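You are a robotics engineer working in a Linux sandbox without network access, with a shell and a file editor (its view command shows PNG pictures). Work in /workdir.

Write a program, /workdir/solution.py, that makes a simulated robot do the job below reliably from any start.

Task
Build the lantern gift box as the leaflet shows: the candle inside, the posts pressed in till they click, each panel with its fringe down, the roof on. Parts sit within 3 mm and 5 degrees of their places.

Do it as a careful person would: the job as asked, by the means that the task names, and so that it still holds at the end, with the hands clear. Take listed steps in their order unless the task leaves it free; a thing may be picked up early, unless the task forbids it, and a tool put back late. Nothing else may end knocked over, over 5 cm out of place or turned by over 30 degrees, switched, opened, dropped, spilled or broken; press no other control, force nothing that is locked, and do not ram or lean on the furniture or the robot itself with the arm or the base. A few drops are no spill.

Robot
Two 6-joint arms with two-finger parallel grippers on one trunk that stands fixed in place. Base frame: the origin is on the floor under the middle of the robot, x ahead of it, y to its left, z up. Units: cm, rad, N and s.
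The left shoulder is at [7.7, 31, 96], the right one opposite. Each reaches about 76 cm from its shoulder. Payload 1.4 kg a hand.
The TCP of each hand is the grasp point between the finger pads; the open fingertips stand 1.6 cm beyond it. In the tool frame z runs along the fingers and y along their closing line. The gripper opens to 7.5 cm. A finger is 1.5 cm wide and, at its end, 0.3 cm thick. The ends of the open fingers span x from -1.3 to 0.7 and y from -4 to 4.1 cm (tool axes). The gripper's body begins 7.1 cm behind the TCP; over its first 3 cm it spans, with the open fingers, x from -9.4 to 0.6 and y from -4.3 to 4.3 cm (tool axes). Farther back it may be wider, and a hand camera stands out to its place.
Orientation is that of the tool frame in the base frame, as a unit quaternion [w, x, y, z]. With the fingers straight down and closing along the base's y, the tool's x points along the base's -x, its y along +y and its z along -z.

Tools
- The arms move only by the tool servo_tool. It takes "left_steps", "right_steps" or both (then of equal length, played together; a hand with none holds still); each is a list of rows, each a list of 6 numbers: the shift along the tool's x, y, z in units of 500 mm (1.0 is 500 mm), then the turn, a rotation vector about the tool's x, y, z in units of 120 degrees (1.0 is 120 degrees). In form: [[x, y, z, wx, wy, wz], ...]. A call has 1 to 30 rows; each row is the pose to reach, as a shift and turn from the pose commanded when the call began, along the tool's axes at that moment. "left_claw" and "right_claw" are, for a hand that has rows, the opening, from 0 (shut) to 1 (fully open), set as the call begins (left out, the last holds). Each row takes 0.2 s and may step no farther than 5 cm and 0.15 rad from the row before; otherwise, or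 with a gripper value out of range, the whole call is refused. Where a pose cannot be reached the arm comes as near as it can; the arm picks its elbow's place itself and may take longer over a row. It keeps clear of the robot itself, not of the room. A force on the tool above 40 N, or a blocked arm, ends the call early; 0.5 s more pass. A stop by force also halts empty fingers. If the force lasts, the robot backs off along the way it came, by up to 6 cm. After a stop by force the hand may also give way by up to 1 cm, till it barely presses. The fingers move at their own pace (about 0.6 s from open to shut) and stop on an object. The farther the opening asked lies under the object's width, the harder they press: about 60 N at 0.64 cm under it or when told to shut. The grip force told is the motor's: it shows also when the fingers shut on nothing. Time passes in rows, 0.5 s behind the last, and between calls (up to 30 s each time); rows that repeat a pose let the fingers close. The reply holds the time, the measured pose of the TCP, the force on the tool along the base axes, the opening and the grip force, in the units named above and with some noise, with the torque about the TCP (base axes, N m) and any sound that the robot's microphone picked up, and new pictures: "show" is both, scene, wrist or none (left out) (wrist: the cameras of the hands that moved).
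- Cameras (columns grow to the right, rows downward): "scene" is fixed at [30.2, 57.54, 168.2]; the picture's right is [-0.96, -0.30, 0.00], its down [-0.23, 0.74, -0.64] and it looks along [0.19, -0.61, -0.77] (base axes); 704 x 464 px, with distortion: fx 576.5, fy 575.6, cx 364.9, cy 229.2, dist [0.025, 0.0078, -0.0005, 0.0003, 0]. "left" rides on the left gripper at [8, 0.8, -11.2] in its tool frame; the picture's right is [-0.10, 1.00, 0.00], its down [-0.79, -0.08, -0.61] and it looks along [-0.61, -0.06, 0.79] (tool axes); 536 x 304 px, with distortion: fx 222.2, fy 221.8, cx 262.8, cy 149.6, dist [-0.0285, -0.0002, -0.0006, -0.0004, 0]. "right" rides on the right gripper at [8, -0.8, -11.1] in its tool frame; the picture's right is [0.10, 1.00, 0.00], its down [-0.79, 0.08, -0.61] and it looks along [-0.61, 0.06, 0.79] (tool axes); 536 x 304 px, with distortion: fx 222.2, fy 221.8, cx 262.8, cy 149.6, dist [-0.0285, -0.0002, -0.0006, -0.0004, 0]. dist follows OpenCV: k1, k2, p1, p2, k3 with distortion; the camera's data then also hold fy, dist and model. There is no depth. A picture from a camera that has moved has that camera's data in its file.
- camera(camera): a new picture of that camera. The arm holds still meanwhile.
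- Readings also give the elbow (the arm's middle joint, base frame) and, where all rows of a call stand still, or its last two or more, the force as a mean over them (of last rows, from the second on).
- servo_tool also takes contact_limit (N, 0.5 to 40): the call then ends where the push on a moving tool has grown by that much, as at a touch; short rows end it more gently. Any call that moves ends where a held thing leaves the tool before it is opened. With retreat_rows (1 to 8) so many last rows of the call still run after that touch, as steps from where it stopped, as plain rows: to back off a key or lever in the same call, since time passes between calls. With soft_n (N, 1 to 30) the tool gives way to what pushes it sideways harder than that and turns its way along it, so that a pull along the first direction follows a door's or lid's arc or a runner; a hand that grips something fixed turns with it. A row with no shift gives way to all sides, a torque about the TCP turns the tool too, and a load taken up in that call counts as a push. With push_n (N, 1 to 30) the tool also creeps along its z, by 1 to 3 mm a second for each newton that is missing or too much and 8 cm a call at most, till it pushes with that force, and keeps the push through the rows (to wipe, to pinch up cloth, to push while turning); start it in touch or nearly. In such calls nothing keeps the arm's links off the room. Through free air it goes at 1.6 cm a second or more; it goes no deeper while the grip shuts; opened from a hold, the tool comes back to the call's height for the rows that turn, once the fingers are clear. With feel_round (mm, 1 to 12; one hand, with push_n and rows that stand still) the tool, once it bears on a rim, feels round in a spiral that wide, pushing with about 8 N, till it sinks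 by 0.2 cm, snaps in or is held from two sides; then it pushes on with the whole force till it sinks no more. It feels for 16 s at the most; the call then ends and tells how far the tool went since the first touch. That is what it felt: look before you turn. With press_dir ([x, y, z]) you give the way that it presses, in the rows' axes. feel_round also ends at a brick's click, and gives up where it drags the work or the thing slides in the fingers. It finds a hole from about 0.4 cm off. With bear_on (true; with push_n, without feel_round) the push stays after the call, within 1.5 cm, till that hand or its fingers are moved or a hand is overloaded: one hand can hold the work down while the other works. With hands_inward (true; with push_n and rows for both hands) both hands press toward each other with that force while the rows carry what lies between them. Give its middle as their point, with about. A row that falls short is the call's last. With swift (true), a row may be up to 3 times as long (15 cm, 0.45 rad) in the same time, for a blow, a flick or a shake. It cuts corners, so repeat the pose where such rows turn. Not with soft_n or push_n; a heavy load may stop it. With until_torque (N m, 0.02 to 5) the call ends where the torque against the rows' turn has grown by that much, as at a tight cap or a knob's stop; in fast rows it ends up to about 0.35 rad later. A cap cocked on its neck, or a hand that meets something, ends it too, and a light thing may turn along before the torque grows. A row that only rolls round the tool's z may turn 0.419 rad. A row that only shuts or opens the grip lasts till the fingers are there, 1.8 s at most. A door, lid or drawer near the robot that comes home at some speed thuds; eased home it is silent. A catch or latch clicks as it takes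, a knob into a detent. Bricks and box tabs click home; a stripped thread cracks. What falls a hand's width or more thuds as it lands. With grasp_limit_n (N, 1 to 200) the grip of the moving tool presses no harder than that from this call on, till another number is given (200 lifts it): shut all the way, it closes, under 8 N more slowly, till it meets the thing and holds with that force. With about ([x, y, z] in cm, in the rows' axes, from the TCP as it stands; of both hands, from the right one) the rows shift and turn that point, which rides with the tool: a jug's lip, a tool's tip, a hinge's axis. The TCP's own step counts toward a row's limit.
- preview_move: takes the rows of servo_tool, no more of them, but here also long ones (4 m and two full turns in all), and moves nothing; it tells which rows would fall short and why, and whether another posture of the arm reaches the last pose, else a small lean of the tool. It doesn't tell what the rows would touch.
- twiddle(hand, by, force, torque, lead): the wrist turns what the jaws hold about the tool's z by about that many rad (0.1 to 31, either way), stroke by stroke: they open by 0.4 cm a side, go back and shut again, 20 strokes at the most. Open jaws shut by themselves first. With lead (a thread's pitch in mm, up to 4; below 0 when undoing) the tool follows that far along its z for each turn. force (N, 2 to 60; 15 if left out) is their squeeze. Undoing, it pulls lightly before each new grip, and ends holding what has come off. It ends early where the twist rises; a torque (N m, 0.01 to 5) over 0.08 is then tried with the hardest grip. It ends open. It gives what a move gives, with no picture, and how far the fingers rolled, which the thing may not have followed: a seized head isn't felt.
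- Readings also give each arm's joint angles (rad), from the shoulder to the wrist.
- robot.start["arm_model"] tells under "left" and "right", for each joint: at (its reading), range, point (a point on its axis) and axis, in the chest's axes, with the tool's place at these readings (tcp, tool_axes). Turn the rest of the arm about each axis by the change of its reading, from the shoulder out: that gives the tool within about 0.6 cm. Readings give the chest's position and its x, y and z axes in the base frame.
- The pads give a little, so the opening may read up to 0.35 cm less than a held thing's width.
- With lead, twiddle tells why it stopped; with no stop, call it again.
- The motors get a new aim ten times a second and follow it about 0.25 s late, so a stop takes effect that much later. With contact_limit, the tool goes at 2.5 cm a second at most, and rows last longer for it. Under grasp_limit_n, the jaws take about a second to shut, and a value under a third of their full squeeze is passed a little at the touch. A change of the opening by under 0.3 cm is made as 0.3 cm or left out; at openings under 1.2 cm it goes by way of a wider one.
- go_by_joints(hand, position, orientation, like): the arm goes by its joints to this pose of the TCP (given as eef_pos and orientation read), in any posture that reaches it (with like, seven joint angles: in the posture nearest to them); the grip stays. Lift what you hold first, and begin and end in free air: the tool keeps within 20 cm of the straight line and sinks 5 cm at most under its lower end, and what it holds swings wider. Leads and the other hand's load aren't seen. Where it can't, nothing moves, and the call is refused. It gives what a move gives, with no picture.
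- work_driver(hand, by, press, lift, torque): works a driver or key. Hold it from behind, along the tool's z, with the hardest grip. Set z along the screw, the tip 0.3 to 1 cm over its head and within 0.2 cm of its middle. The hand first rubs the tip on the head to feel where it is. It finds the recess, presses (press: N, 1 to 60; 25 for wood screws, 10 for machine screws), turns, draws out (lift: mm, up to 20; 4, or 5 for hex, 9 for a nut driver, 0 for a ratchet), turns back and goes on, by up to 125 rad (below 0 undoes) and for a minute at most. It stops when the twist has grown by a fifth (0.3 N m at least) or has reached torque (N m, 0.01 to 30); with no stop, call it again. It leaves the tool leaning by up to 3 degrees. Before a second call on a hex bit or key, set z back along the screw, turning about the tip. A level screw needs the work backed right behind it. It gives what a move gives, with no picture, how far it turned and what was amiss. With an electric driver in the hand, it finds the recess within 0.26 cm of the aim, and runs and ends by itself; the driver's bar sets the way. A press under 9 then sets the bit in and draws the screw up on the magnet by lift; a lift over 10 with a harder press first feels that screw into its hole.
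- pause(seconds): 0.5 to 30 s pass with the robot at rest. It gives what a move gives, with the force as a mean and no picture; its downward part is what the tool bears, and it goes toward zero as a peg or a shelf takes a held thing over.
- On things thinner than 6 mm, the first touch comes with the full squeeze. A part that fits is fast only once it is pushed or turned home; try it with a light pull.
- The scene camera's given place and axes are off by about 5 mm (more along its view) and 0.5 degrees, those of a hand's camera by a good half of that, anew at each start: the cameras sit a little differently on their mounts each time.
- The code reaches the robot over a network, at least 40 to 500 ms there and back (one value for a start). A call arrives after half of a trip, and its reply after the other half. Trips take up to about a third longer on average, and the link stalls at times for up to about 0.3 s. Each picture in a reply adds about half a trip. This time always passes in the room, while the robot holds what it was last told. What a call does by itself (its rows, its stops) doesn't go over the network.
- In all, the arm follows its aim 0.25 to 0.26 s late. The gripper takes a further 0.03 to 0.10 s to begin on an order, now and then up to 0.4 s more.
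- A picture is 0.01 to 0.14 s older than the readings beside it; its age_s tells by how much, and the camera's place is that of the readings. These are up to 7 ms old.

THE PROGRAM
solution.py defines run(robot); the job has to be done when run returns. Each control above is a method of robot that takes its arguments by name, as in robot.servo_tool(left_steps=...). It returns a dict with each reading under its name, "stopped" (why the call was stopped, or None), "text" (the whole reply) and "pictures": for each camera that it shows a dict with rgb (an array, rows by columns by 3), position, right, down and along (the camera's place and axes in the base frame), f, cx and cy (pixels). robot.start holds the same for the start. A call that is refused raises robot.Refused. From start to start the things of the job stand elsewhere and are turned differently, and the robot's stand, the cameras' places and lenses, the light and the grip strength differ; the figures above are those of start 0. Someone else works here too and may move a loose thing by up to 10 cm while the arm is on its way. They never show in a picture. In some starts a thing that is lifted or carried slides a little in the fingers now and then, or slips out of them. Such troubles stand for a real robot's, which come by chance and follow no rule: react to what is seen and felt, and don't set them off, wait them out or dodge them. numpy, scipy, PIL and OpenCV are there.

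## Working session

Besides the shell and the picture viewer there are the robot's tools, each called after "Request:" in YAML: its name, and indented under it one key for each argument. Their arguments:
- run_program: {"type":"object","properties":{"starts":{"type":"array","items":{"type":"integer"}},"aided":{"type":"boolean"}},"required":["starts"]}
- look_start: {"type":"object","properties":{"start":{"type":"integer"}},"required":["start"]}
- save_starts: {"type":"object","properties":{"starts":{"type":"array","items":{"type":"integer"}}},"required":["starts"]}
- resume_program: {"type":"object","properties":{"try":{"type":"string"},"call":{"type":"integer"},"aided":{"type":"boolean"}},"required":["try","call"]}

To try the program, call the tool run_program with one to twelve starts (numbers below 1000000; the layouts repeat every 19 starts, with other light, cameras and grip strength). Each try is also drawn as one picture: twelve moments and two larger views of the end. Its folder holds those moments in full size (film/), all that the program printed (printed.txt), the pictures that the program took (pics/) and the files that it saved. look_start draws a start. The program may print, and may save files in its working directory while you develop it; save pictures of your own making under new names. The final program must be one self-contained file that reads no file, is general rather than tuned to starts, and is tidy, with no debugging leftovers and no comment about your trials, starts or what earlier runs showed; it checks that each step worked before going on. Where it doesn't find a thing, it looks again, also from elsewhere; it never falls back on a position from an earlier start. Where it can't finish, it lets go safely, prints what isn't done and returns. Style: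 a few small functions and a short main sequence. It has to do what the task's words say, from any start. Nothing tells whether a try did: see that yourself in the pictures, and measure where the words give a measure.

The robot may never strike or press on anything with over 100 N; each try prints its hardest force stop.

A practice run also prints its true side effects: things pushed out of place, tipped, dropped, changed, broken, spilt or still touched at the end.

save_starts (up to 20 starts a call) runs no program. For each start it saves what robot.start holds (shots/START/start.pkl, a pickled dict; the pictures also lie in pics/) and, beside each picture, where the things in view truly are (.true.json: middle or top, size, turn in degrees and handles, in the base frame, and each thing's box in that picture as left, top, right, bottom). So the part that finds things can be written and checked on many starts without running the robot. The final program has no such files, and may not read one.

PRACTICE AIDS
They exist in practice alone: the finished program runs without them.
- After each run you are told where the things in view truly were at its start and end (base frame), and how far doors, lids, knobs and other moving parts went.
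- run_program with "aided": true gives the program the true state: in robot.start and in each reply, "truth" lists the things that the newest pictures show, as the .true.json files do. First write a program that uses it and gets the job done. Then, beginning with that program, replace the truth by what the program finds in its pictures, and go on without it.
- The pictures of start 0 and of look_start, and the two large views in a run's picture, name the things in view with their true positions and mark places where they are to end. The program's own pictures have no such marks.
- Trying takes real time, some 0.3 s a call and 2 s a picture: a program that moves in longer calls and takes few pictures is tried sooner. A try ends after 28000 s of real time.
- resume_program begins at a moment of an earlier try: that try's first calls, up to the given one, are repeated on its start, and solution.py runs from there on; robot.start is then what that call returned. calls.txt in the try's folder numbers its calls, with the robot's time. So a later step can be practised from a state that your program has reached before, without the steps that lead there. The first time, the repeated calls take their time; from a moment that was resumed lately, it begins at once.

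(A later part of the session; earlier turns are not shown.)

View /workdir/v/big0.png

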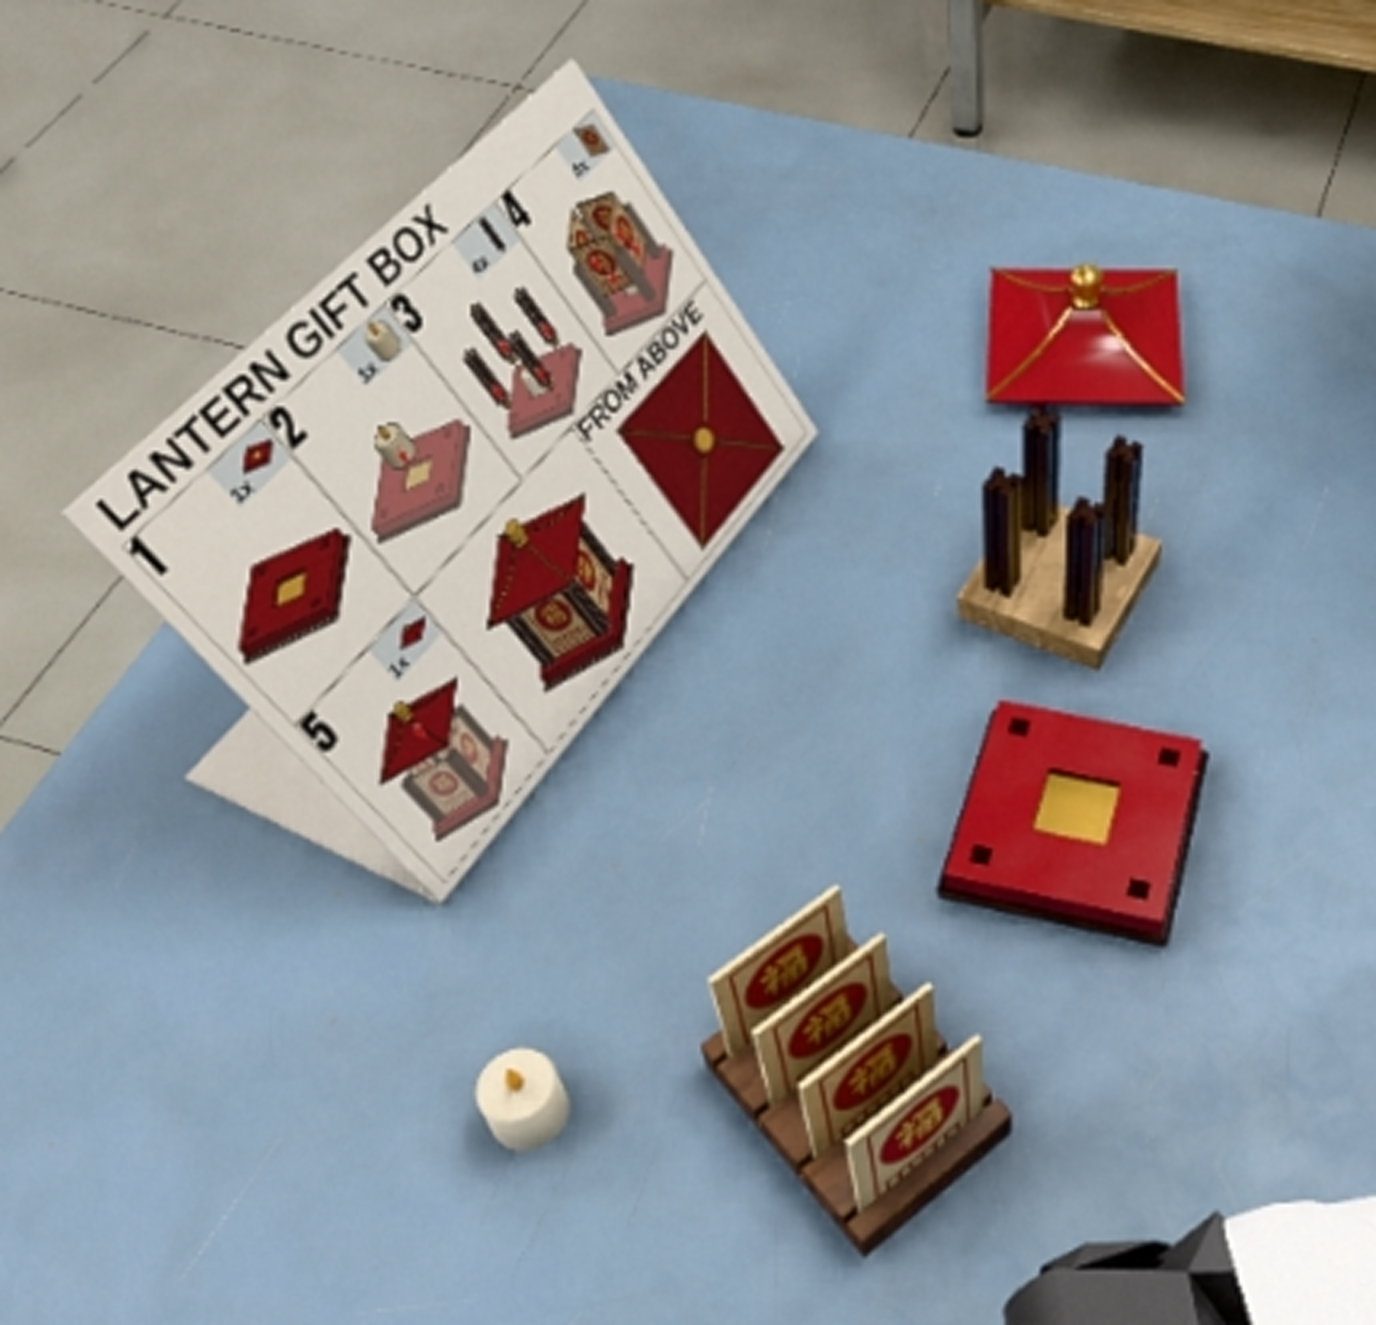

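View /workdir/v/sheet0.png

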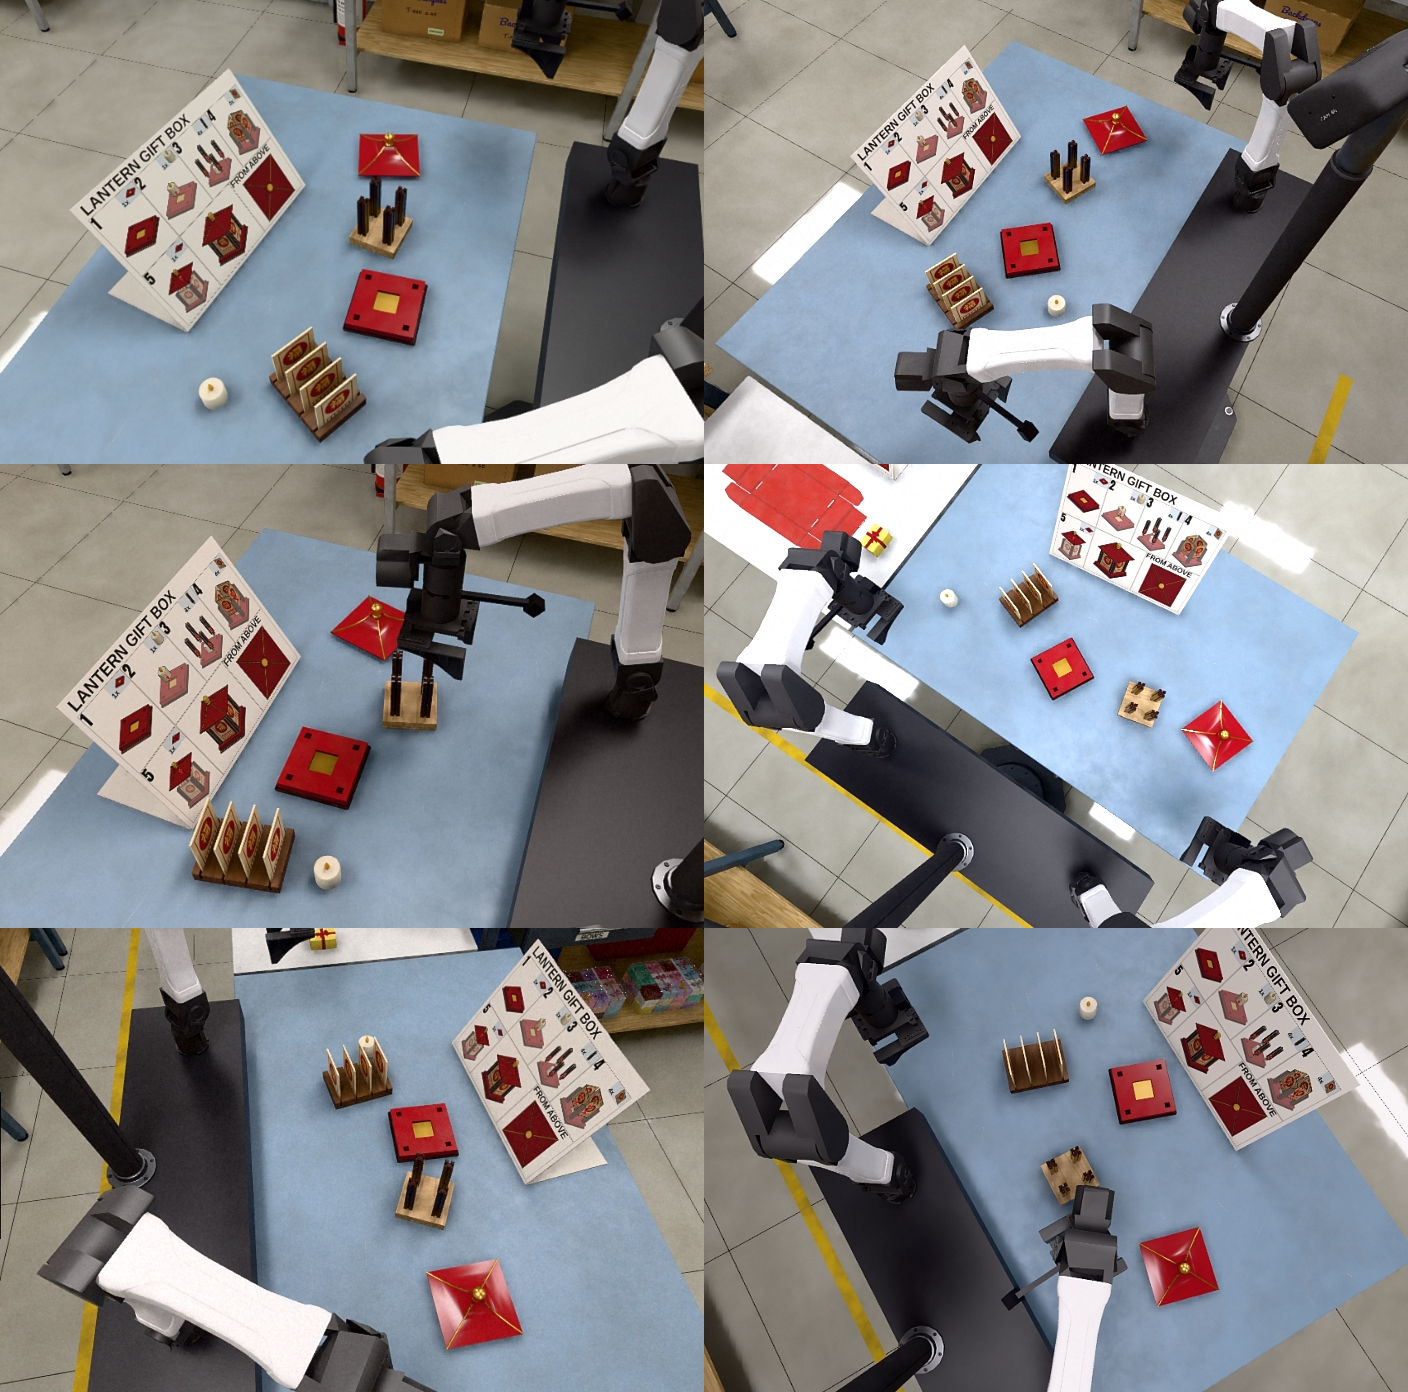

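View /workdir/v/sheet6.png

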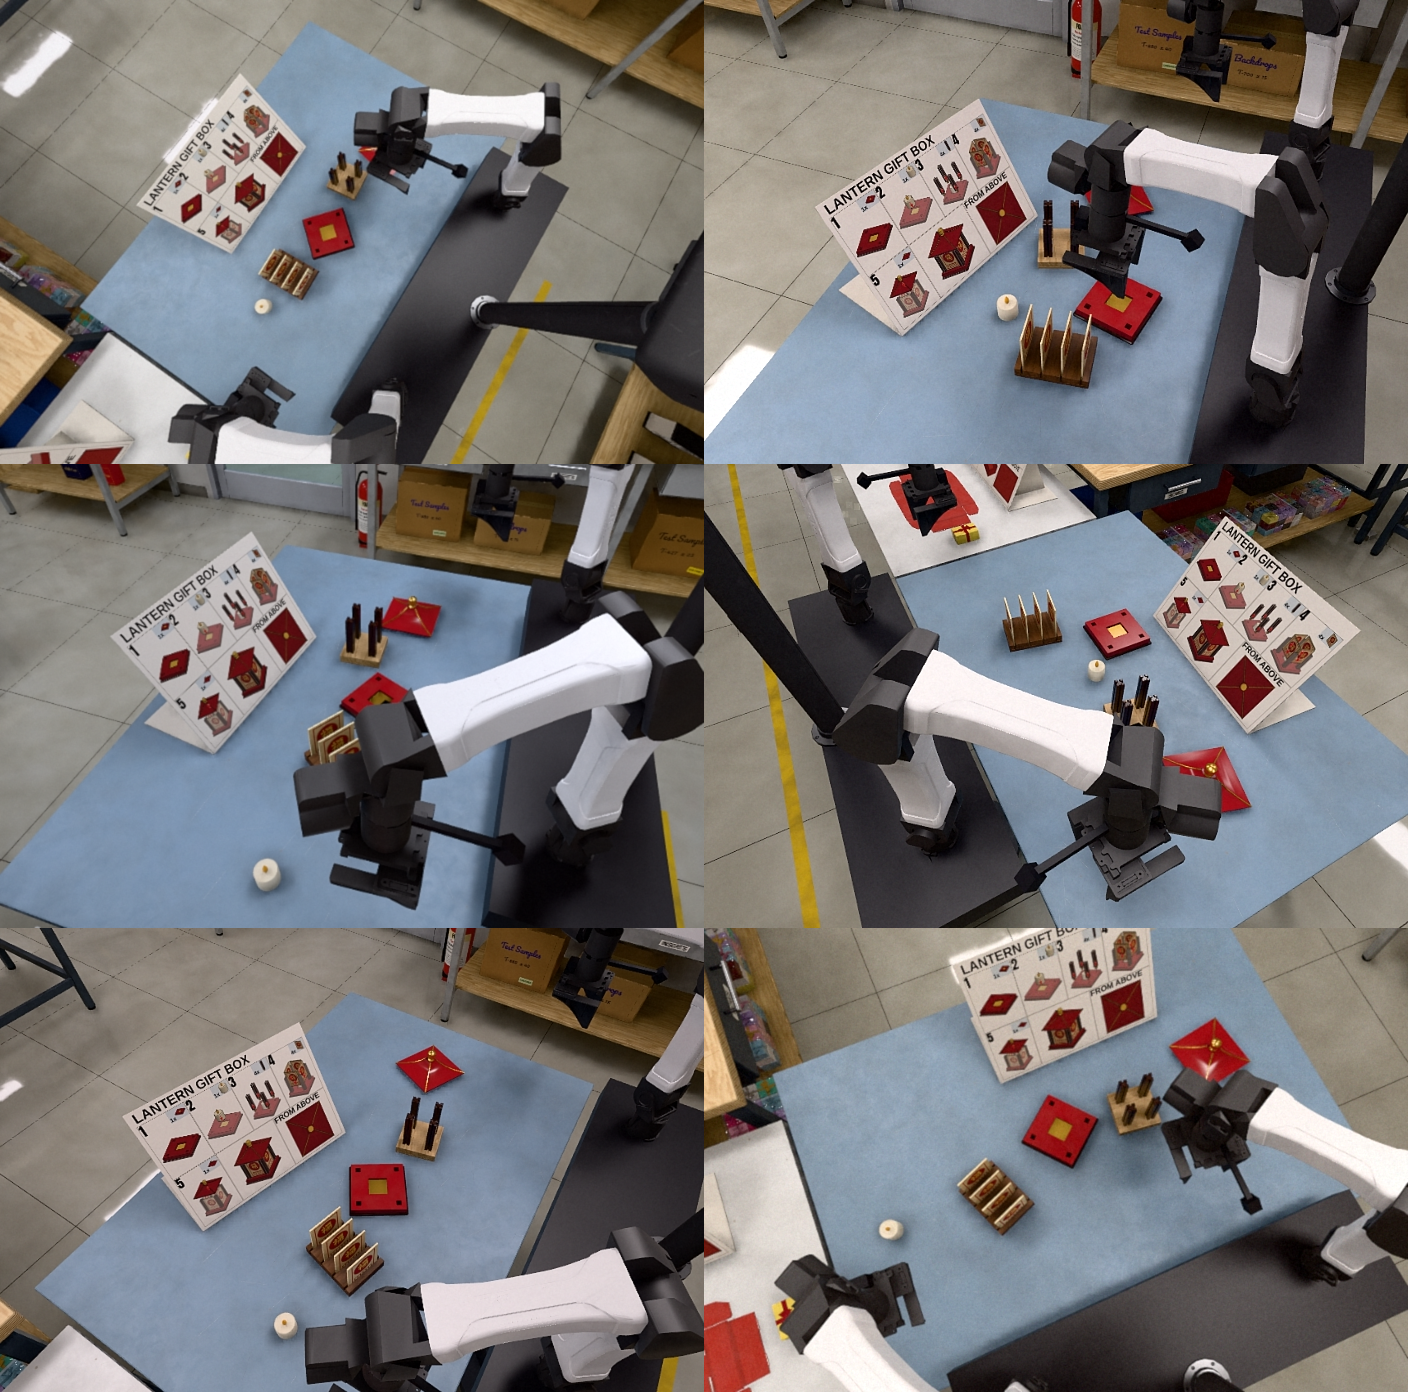

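View /workdir/v/sheet12.png

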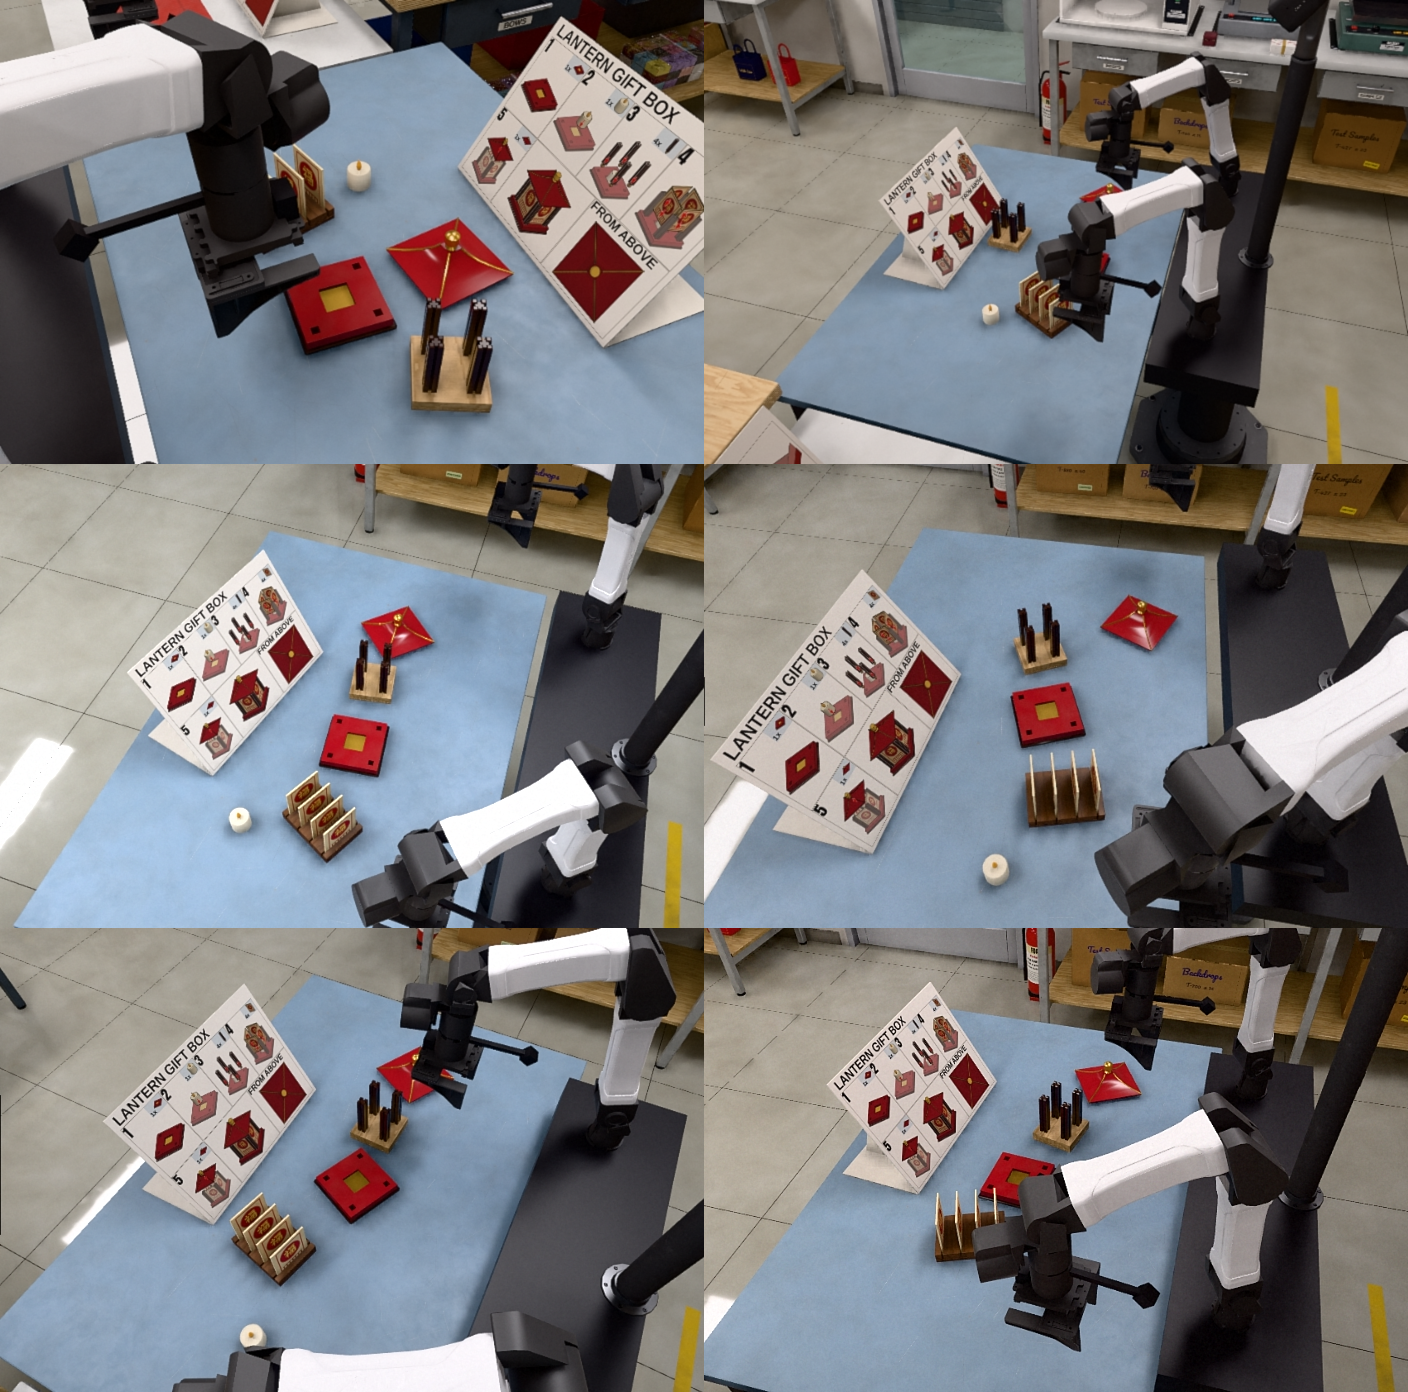

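```bash
cd /workdir; cat > tab.py <<'E'
import json,pickle,numpy as np
for i in range(19):
    T={}
    for c in ('scene','left','right'):
        for t in json.load(open(f'shots/{i}/pics/000_{c}.true.json'))['things']:
            T[(t['name'],tuple(t['centre']))]=t
    d=pickle.load(open(f'shots/{i}/start.pkl','rb'))
    print('==',i,'cam',d['pictures']['scene']['position'],d['pictures']['scene']['f'],'L',d['left_eef_pos'],'R',d['right_eef_pos'],'chest',d['chest position'], d['pictures']['left']['f'],d['pictures']['left']['rgb'].shape)
    s=''
    for n in ('lantern base','battery candle','panel rack','lantern roof'):
        for k,t in T.items():
            if k[0]==n: s+=f" {n.split()[1]} {t['centre']} y{t['yaw']} {t['size']};"
    print(s)
    P=[t for k,t in T.items() if k[0]=='lantern post']
    print('  posts',np.mean([t['centre'] for t in P],0).round(1),[t['yaw'] for t in P],P[0]['size'],' panels',[(t['yaw'],t['tilt']) for k,t in T.items() if k[0]=='lantern panel'], set(k[0] for k in T)-{'lantern base','battery candle','panel rack','lantern roof','lantern post','lantern panel'})
E
python3 tab.py
```

```text
== 0 cam [ 30.2   57.54 168.2 ] 576.5 L [27.34, 44.82, 96.12] R [24.9, -47.88, 100.25] chest [0.01, -0.01, 96.0] 222.2 (304, 536, 3)
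 base [44.3, 1.0, 75.2] y-176.0 [13.6, 13.6, 2.4]; candle [67.0, 26.8, 76.8] y-160.0 [4.1, 4.1, 5.6]; rack [50.8, 20.8, 75.2] y-121.0 [10.0, 13.9, 2.4]; roof [55.3, -38.9, 77.5] y16.0 [14.0, 14.0, 7.1];
  posts [ 50.3 -16.1  80.5] [-98.0, -98.0, -98.0, -98.0] [1.8, 1.8, 11.4]  panels [(-121.0, 0), (-121.0, 0), (-121.0, 0), (-121.0, 0)] {'yellow gift soap'}
== 1 cam [  2.43  59.28 200.33] 571.8 L [27.36, 44.78, 96.15] R [24.87, -47.74, 96.21] chest [0.01, -0.01, 96.01] 222.2 (304, 536, 3)
 base [47.3, 4.0, 75.2] y-139.0 [13.6, 13.6, 2.4]; candle [33.2, 13.7, 76.8] y5.0 [4.1, 4.1, 5.6]; rack [54.2, 23.6, 75.2] y-111.0 [10.0, 13.9, 2.4]; roof [48.3, -41.7, 77.5] y-37.0 [14.0, 14.0, 7.1];
  posts [ 49.7 -19.5  80.5] [-113.0, -113.0, -113.0, -113.0] [1.8, 1.8, 11.4]  panels [(-111.0, 0), (-111.0, 0), (-111.0, 0), (-111.0, 0)] {'red gift tray right inner wall', 'yellow gift soap', 'post stand'}
== 2 cam [ 23.14  46.37 168.2 ] 621.4 L [29.33, 41.39, 96.14] R [33.03, -21.71, 96.29] chest [0.01, 0.02, 96.01] 222.2 (304, 536, 3)
 base [52.3, -7.2, 75.2] y-86.0 [13.6, 13.6, 2.4]; candle [43.7, 11.1, 76.8] y-104.0 [4.1, 4.1, 5.6]; roof [55.7, -43.5, 77.5] y-15.0 [14.0, 14.0, 7.1];
  posts [ 42.2 -25.7  80.5] [-73.0, -73.0, -73.0, -73.0] [1.8, 1.8, 11.4]  panels [(-79.0, 0), (-79.0, 0), (-79.0, 0), (-79.0, 0)] {'red gift tray right inner wall', 'post stand', 'yellow gift soap', 'red gift tray right wall top', 'red gift tray right front ear'}
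== 3 cam [ 30.64  -8.09 187.64] 407.5 L [26.55, 45.52, 96.28] R [25.45, -46.95, 98.13] chest [-0.01, -0.0, 95.99] 222.2 (304, 536, 3)
 base [48.5, 5.6, 75.2] y-27.0 [13.6, 13.6, 2.4]; candle [46.8, 43.7, 76.8] y23.0 [4.1, 4.1, 5.6]; rack [59.7, 24.9, 75.2] y-109.0 [10.0, 13.9, 2.4]; roof [57.0, -40.3, 77.5] y70.0 [14.0, 14.0, 7.1];
  posts [ 52.2 -18.2  80.5] [-76.0, -76.0, -76.0, -76.0] [1.8, 1.8, 11.4]  panels [(-109.0, 0), (-109.0, 0), (-109.0, 0), (-109.0, 0)] {'post stand', 'yellow gift soap'}
== 4 cam [ 30.34 -53.42 168.74] 505.6 L [25.88, 46.73, 96.21] R [26.42, -45.95, 96.16] chest [-0.0, 0.02, 95.99] 222.2 (304, 536, 3)
 base [53.3, 7.0, 75.2] y-91.0 [13.6, 13.6, 2.4]; candle [45.0, 33.2, 76.8] y-163.0 [4.1, 4.1, 5.6]; rack [41.0, 22.9, 75.2] y-80.0 [10.0, 13.9, 2.4]; roof [54.3, -31.2, 77.5] y-178.0 [14.0, 14.0, 7.1];
  posts [50.2 -9.5 80.5] [-115.0, -115.0, -115.0, -115.0] [1.8, 1.8, 11.4]  panels [(-80.0, 0), (-80.0, 0), (-80.0, 0), (-80.0, 0)] {'yellow gift soap'}
== 5 cam [ 30.54   5.27 181.71] 478.4 L [17.68, 53.39, 96.31] R [27.26, 1.24, 96.22] chest [0.01, 0.01, 95.99] 222.2 (304, 536, 3)
 base [62.2, 24.2, 75.2] y-20.0 [13.6, 13.6, 2.4]; candle [61.4, 47.9, 76.8] y-128.0 [4.1, 4.1, 5.6]; rack [43.7, 41.9, 75.2] y-108.0 [10.0, 13.9, 2.4]; roof [48.1, -13.7, 77.5] y-105.0 [14.0, 14.0, 7.1];
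  posts [37.6 15.6 80.5] [-93.0, -93.0, -93.0, -93.0] [1.8, 1.8, 11.4]  panels [(-108.0, 0), (-108.0, 0), (-108.0, 0), (-108.0, 0)] {'post stand'}
== 6 cam [ 23.23  15.59 179.09] 338.5 L [26.6, 45.66, 96.23] R [29.65, -15.2, 102.19] chest [0.0, -0.01, 96.01] 222.2 (304, 536, 3)
 base [45.1, 3.5, 75.2] y140.0 [13.6, 13.6, 2.4]; candle [48.6, 32.2, 76.8] y41.0 [4.1, 4.1, 5.6]; rack [47.5, 20.2, 75.2] y-87.0 [10.0, 13.9, 2.4]; roof [43.9, -30.1, 77.5] y76.0 [14.0, 14.0, 7.1];
  posts [ 49.6 -14.4  80.5] [-83.0, -83.0, -83.0, -83.0] [1.8, 1.8, 11.4]  panels [(-87.0, 0), (-87.0, 0), (-87.0, 0), (-87.0, 0)] {'red gift tray right inner wall', 'post stand', 'yellow gift soap'}
== 7 cam [ 19.09  87.16 177.84] 628.0 L [32.52, 22.39, 99.45] R [28.46, -42.53, 95.96] chest [-0.0, -0.01, 96.01] 222.2 (304, 536, 3)
 base [36.3, 10.5, 75.2] y78.0 [13.6, 13.6, 2.4]; candle [56.8, 19.4, 76.8] y104.0 [4.1, 4.1, 5.6]; rack [43.7, 26.2, 75.2] y-82.0 [10.0, 13.9, 2.4]; roof [46.0, -20.6, 77.5] y124.0 [14.0, 14.0, 7.1];
  posts [52.4 -0.2 80.5] [-70.0, -70.0, -70.0, -70.0] [1.8, 1.8, 11.4]  panels [(-82.0, 0), (-82.0, 0), (-82.0, 0), (-82.0, 0)] {'post stand'}
== 8 cam [ 25.53  70.76 155.27] 466.5 L [26.97, 45.38, 96.15] R [25.41, -47.51, 96.2] chest [0.01, -0.01, 95.99] 222.2 (304, 536, 3)
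 base [44.2, 1.3, 75.2] y-114.0 [13.6, 13.6, 2.4]; candle [51.0, 45.1, 76.8] y46.0 [4.1, 4.1, 5.6]; rack [46.3, 20.2, 75.2] y-125.0 [10.0, 13.9, 2.4]; roof [45.3, -32.1, 77.5] y0.0 [14.0, 14.0, 7.1];
  posts [ 53.4 -15.2  80.5] [-87.0, -87.0, -87.0, -87.0] [1.8, 1.8, 11.4]  panels [(-125.0, 0), (-125.0, 0), (-125.0, 0), (-125.0, 0)] {'red gift tray right inner wall', 'yellow gift soap'}
== 9 cam [ 12.64 -63.37 159.31] 449.3 L [27.65, 44.37, 96.27] R [24.75, -48.51, 96.24] chest [-0.02, -0.0, 96.0] 222.2 (304, 536, 3)
 base [63.8, 5.4, 75.2] y-92.0 [13.6, 13.6, 2.4]; candle [52.0, -4.0, 76.8] y85.0 [4.1, 4.1, 5.6]; rack [44.3, 16.6, 75.2] y-102.0 [10.0, 13.9, 2.4]; roof [57.1, -39.7, 77.5] y73.0 [14.0, 14.0, 7.1];
  posts [ 51.8 -19.8  80.5] [-104.0, -104.0, -104.0, -104.0] [1.8, 1.8, 11.4]  panels [(-102.0, 0), (-102.0, 0), (-102.0, 0), (-102.0, 0)] {'red gift tray right inner wall', 'red gift tray right wall top', 'yellow gift soap', 'red gift tray right front ear'}
== 10 cam [ 25.31  59.38 167.35] 456.2 L [25.14, 48.02, 96.2] R [27.37, -45.08, 99.56] chest [-0.01, -0.0, 96.01] 222.2 (304, 536, 3)
 base [52.0, 9.5, 75.2] y33.0 [13.6, 13.6, 2.4]; candle [51.0, 46.1, 76.8] y-34.0 [4.1, 4.1, 5.6]; rack [49.3, 27.8, 75.2] y-105.0 [10.0, 13.9, 2.4]; roof [60.2, -33.5, 77.5] y65.0 [14.0, 14.0, 7.1];
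  posts [50.4 -9.  80.5] [-76.0, -76.0, -76.0, -76.0] [1.8, 1.8, 11.4]  panels [(-105.0, 0), (-105.0, 0), (-105.0, 0), (-105.0, 0)] {'yellow gift soap'}
== 11 cam [ 23.09  16.07 183.78] 486.7 L [26.7, 45.76, 96.12] R [30.07, -14.22, 96.32] chest [-0.0, 0.0, 96.0] 222.2 (304, 536, 3)
 base [54.2, 4.1, 75.2] y-51.0 [13.6, 13.6, 2.4]; candle [47.8, 47.0, 76.8] y62.0 [4.1, 4.1, 5.6]; rack [45.4, 23.4, 75.2] y-68.0 [10.0, 13.9, 2.4]; roof [57.5, -36.6, 77.5] y99.0 [14.0, 14.0, 7.1];
  posts [ 52.  -13.7  80.5] [-98.0, -98.0, -98.0, -98.0] [1.8, 1.8, 11.4]  panels [(-68.0, 0), (-68.0, 0), (-68.0, 0), (-68.0, 0)] {'red gift tray right inner wall', 'post stand', 'yellow gift soap'}
== 12 cam [ 25.12 -57.76 147.98] 628.0 L [27.49, 44.63, 96.13] R [28.76, -16.99, 99.57] chest [0.0, 0.01, 96.02] 222.2 (304, 536, 3)
 base [46.7, -5.0, 75.2] y-5.0 [13.6, 13.6, 2.4]; candle [61.0, 18.4, 76.8] y91.0 [4.1, 4.1, 5.6]; rack [45.9, 15.7, 75.2] y-77.0 [10.0, 13.9, 2.4]; roof [65.5, -4.8, 77.5] y5.0 [14.0, 14.0, 7.1];
  posts [ 55.4 -21.9  80.5] [-117.0, -117.0, -117.0, -117.0] [1.8, 1.8, 11.4]  panels [(-77.0, 0), (-77.0, 0), (-77.0, 0), (-77.0, 0)] {'red gift tray right inner wall', 'yellow gift soap', 'post stand', 'red gift tray right front ear'}
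== 13 cam [  6.02 134.6  192.24] 628.0 L [25.1, 47.71, 100.74] R [31.41, -11.15, 96.32] chest [-0.0, -0.01, 96.01] 222.2 (304, 536, 3)
 base [41.6, 4.3, 75.2] y178.0 [13.6, 13.6, 2.4]; candle [58.7, 30.3, 76.8] y28.0 [4.1, 4.1, 5.6]; rack [45.4, 24.6, 75.2] y-118.0 [10.0, 13.9, 2.4]; roof [41.9, -30.4, 77.5] y146.0 [14.0, 14.0, 7.1];
  posts [66.1 -2.7 80.5] [-94.0, -94.0, -94.0, -94.0] [1.8, 1.8, 11.4]  panels [(-118.0, 0), (-118.0, 0), (-118.0, 0), (-118.0, 0)] {'yellow gift soap', 'post stand'}
== 14 cam [ 27.72  80.05 197.45] 628.0 L [24.64, 48.41, 96.24] R [27.43, -44.21, 100.62] chest [-0.0, 0.0, 96.01] 222.2 (304, 536, 3)
 base [52.0, 9.1, 75.2] y-173.0 [13.6, 13.6, 2.4]; candle [68.2, 34.4, 76.8] y-138.0 [4.1, 4.1, 5.6]; rack [52.3, 29.1, 75.2] y-118.0 [10.0, 13.9, 2.4]; roof [52.6, -26.3, 77.5] y-46.0 [14.0, 14.0, 7.1];
  posts [53.5 -8.9 80.5] [-80.0, -80.0, -80.0, -80.0] [1.8, 1.8, 11.4]  panels [(-118.0, 0), (-118.0, 0), (-118.0, 0), (-118.0, 0)] {'yellow gift soap'}
== 15 cam [ 39.15  67.57 160.08] 496.1 L [24.82, 47.86, 101.05] R [27.44, -44.55, 96.26] chest [-0.01, -0.01, 96.0] 222.2 (304, 536, 3)
 base [51.7, 7.8, 75.2] y112.0 [13.6, 13.6, 2.4]; candle [54.2, 41.5, 76.8] y-39.0 [4.1, 4.1, 5.6]; rack [45.1, 26.0, 75.2] y-75.0 [10.0, 13.9, 2.4]; roof [34.4, -23.1, 77.5] y-25.0 [14.0, 14.0, 7.1];
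  posts [56.5 -9.3 80.5] [-63.0, -63.0, -63.0, -63.0] [1.8, 1.8, 11.4]  panels [(-75.0, 0), (-75.0, 0), (-75.0, 0), (-75.0, 0)] {'yellow gift soap'}
== 16 cam [ 20.06  45.5  169.08] 505.8 L [28.1, 43.29, 96.3] R [33.64, -20.57, 96.29] chest [-0.0, 0.0, 96.02] 222.2 (304, 536, 3)
 base [48.8, -3.4, 75.2] y-25.0 [13.6, 13.6, 2.4]; candle [50.1, 33.9, 76.8] y-12.0 [4.1, 4.1, 5.6]; rack [57.0, 16.7, 75.2] y-104.0 [10.0, 13.9, 2.4]; roof [50.6, -39.0, 77.5] y-29.0 [14.0, 14.0, 7.1];
  posts [ 51.1 -19.4  80.5] [-92.0, -92.0, -92.0, -92.0] [1.8, 1.8, 11.4]  panels [(-104.0, 0), (-104.0, 0), (-104.0, 0), (-104.0, 0)] {'red gift tray right inner wall', 'red gift tray right wall top', 'post stand', 'yellow gift soap'}
== 17 cam [ 18.03  90.97 177.04] 628.0 L [27.69, 43.92, 96.08] R [28.38, -17.55, 101.56] chest [-0.0, -0.01, 96.01] 222.2 (304, 536, 3)
 base [52.6, 0.9, 75.2] y176.0 [13.6, 13.6, 2.4]; candle [37.4, 26.8, 76.8] y-2.0 [4.1, 4.1, 5.6]; rack [57.2, 18.0, 75.2] y-69.0 [10.0, 13.9, 2.4]; roof [41.0, -38.8, 77.5] y-151.0 [14.0, 14.0, 7.1];
  posts [ 47.8 -17.8  80.5] [-103.0, -103.0, -103.0, -103.0] [1.8, 1.8, 11.4]  panels [(-69.0, 0), (-69.0, 0), (-69.0, 0), (-69.0, 0)] {'red gift tray right inner wall', 'red gift tray right wall top', 'yellow gift soap', 'post stand'}
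== 18 cam [ -8.58  59.84 190.74] 592.5 L [29.06, 41.96, 96.05] R [22.62, -50.37, 96.33] chest [-0.01, 0.0, 96.03] 222.2 (304, 536, 3)
 base [68.0, -7.3, 75.2] y-85.0 [13.6, 13.6, 2.4]; candle [51.5, -11.9, 76.8] y79.0 [4.1, 4.1, 5.6]; rack [51.1, 12.4, 75.2] y-74.0 [10.0, 13.9, 2.4]; roof [60.1, -44.7, 77.5] y-171.0 [14.0, 14.0, 7.1];
  posts [ 49.3 -24.4  80.5] [-59.0, -59.0, -59.0, -59.0] [1.8, 1.8, 11.4]  panels [(-74.0, 0), (-74.0, 0), (-74.0, 0), (-74.0, 0)] {'red gift tray right inner wall', 'yellow gift soap', 'post stand', 'red gift tray right front ear'}
```

```bash
cd /workdir; python3 -c "
import cv2,numpy as np
im=cv2.imread('shots/12/pics/000_scene.png')
cv2.imwrite('v/big12.png',cv2.resize(im[0:440,260:704],None,fx=3,fy=3,interpolation=cv2.INTER_CUBIC))
"
```

```text
(no output)
```

View /workdir/v/big12.png

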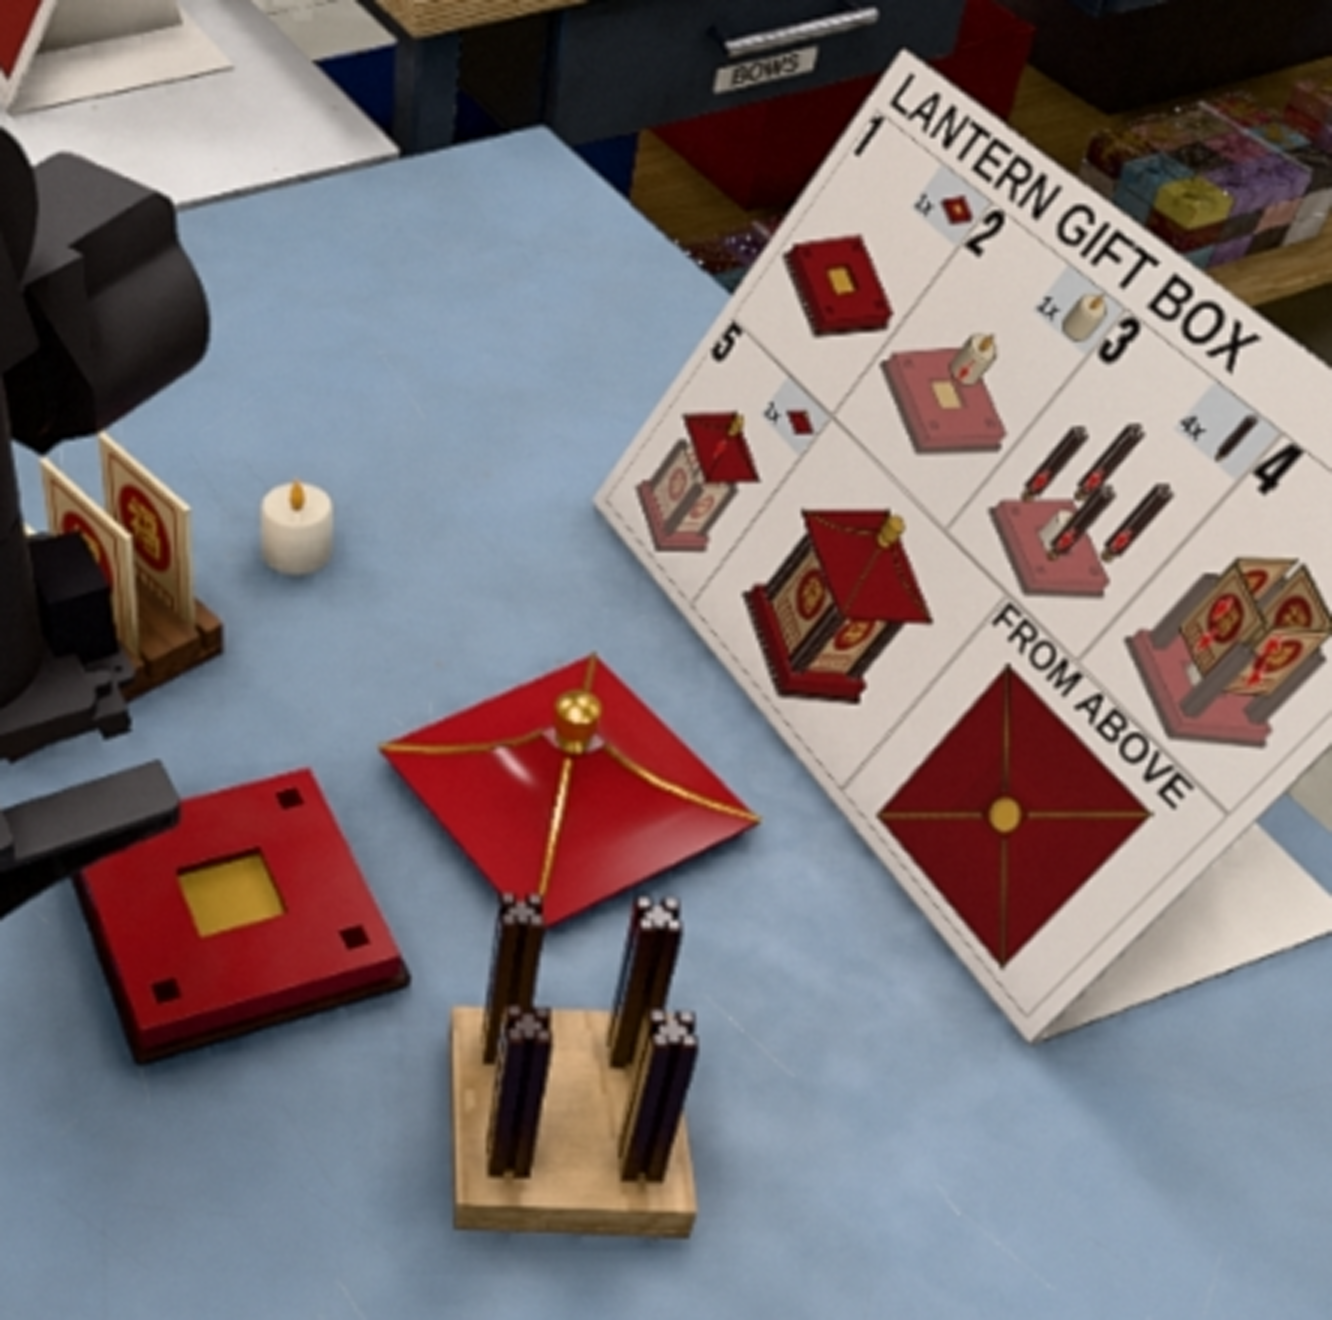

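```bash
cd /workdir
cat > solution.py <<'E'
import numpy as np, pickle
from scipy.spatial.transform import Rotation as Rot
LOG=[]
def Rz(a): return Rot.from_euler('z',a).as_matrix()
DOWN=np.diag([-1.,1,-1])
class Arm:
    def __init__(s,robot,side):
        s.robot=robot;s.side=side;s.read(robot.start);s.pc=s.p.copy();s.Rc=s.R.copy()
    def read(s,r):
        s.p=np.array(r[s.side+'_eef_pos']);q=r[s.side+'_orientation'];s.R=Rot.from_quat([*q[1:],q[0]]).as_matrix();s.r=r
    def go(s,p,R=None,claw=None,show=None,hold=0,step=3,tag='',**kw):
        R=s.Rc if R is None else R;p=np.array(p,float)
        d=s.Rc.T@(p-s.pc);w=Rot.from_matrix(s.Rc.T@R).as_rotvec()
        n=int(max(1,np.ceil(np.linalg.norm(d)/step),np.ceil(np.linalg.norm(w)/.12)))
        rows=[list(np.r_[d/50,w/(2*np.pi/3)]*min(1,(i+1)/n)) for i in range(n+hold)]
        a={s.side+'_steps':rows,**kw}
        if claw is not None:a[s.side+'_claw']=claw
        if show:a['show']=show
        r=s.robot.servo_tool(**a);s.pc=p;s.Rc=R;s.read(r)
        LOG.append((tag,s.side,p,R,r))
        print(tag,s.side,'cmd',p.round(2),'err',(s.p-p).round(2),np.degrees(Rot.from_matrix(s.R@R.T).as_rotvec()).round(2),'F',r[s.side+'_ft_force'],'w',r[s.side+'_width'],r['stopped'],r['clock'])
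        return r
def run(robot):
    T=robot.start['truth'];print(T)
    g=lambda n:[t for t in T if t['name']==n]
    L,R=Arm(robot,'left'),Arm(robot,'right')
    b=g('lantern base')[0];c=np.array(b['centre'])
    up=lambda c,z:np.array([c[0],c[1],z])
    r=R.go(up(c,100),DOWN,show='wrist',tag='base100');print(r['text']);print(r.keys())
    R.go(up(c,92),show='wrist',tag='base92')
    R.go(up(c,86),show='wrist',tag='base86')
    R.go(up(c,81),show='wrist',tag='base81')
    R.go(up(c,90),tag='up')
    for ax in range(3):
        for k in [1]*8+[-1]*8:
            R.go(R.pc+np.eye(3)[ax]*.1*k,tag='step')
    R.go(up(c,92),Rz(.7)@DOWN,show='wrist',tag='baserot')
    R.go(up(c,92),Rz(-.7)@DOWN,show='wrist',tag='baserot')
    R.go(up(c,98),DOWN)
    P=g('lantern post');pc=np.mean([t['centre'] for t in P],0)
    Rp=Rz(np.radians(P[0]['yaw']+90))@DOWN
    R.go(up(pc,98),Rp,show='wrist',tag='posts98')
    R.go(up(pc,91),Rp,show='wrist',tag='posts91')
    R.go(up(pc,98),Rp)
    rc=g('lantern roof')[0]['centre']
    R.go(up(rc,98),DOWN,show='wrist',tag='roof98')
    R.go(up(rc,87),DOWN,show='wrist',tag='roof87')
    R.go(up(rc,98),DOWN)
    P=g('lantern panel');pc=np.mean([t['centre'] for t in P],0)
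    Rp=Rz(np.radians(P[0]['yaw']+180))@DOWN
    L.go(up(pc,98),DOWN,show='wrist',tag='rack98')
    L.go(up(pc,90),DOWN,show='wrist',tag='rack90')
    L.go(up(pc,98),Rp,show='wrist',tag='rack98')
    L.go(up(pc,90),Rp,show='wrist',tag='rack90')
    L.go(up(pc,98),DOWN)
    cc=g('battery candle')[0]['centre']
    L.go(up(cc,98),DOWN,show='wrist',tag='candle98')
    L.go(up(cc,86),DOWN,show='both',tag='candle86')
    pickle.dump(LOG,open('log.pkl','wb'))
E
```

```text
(no output)
```

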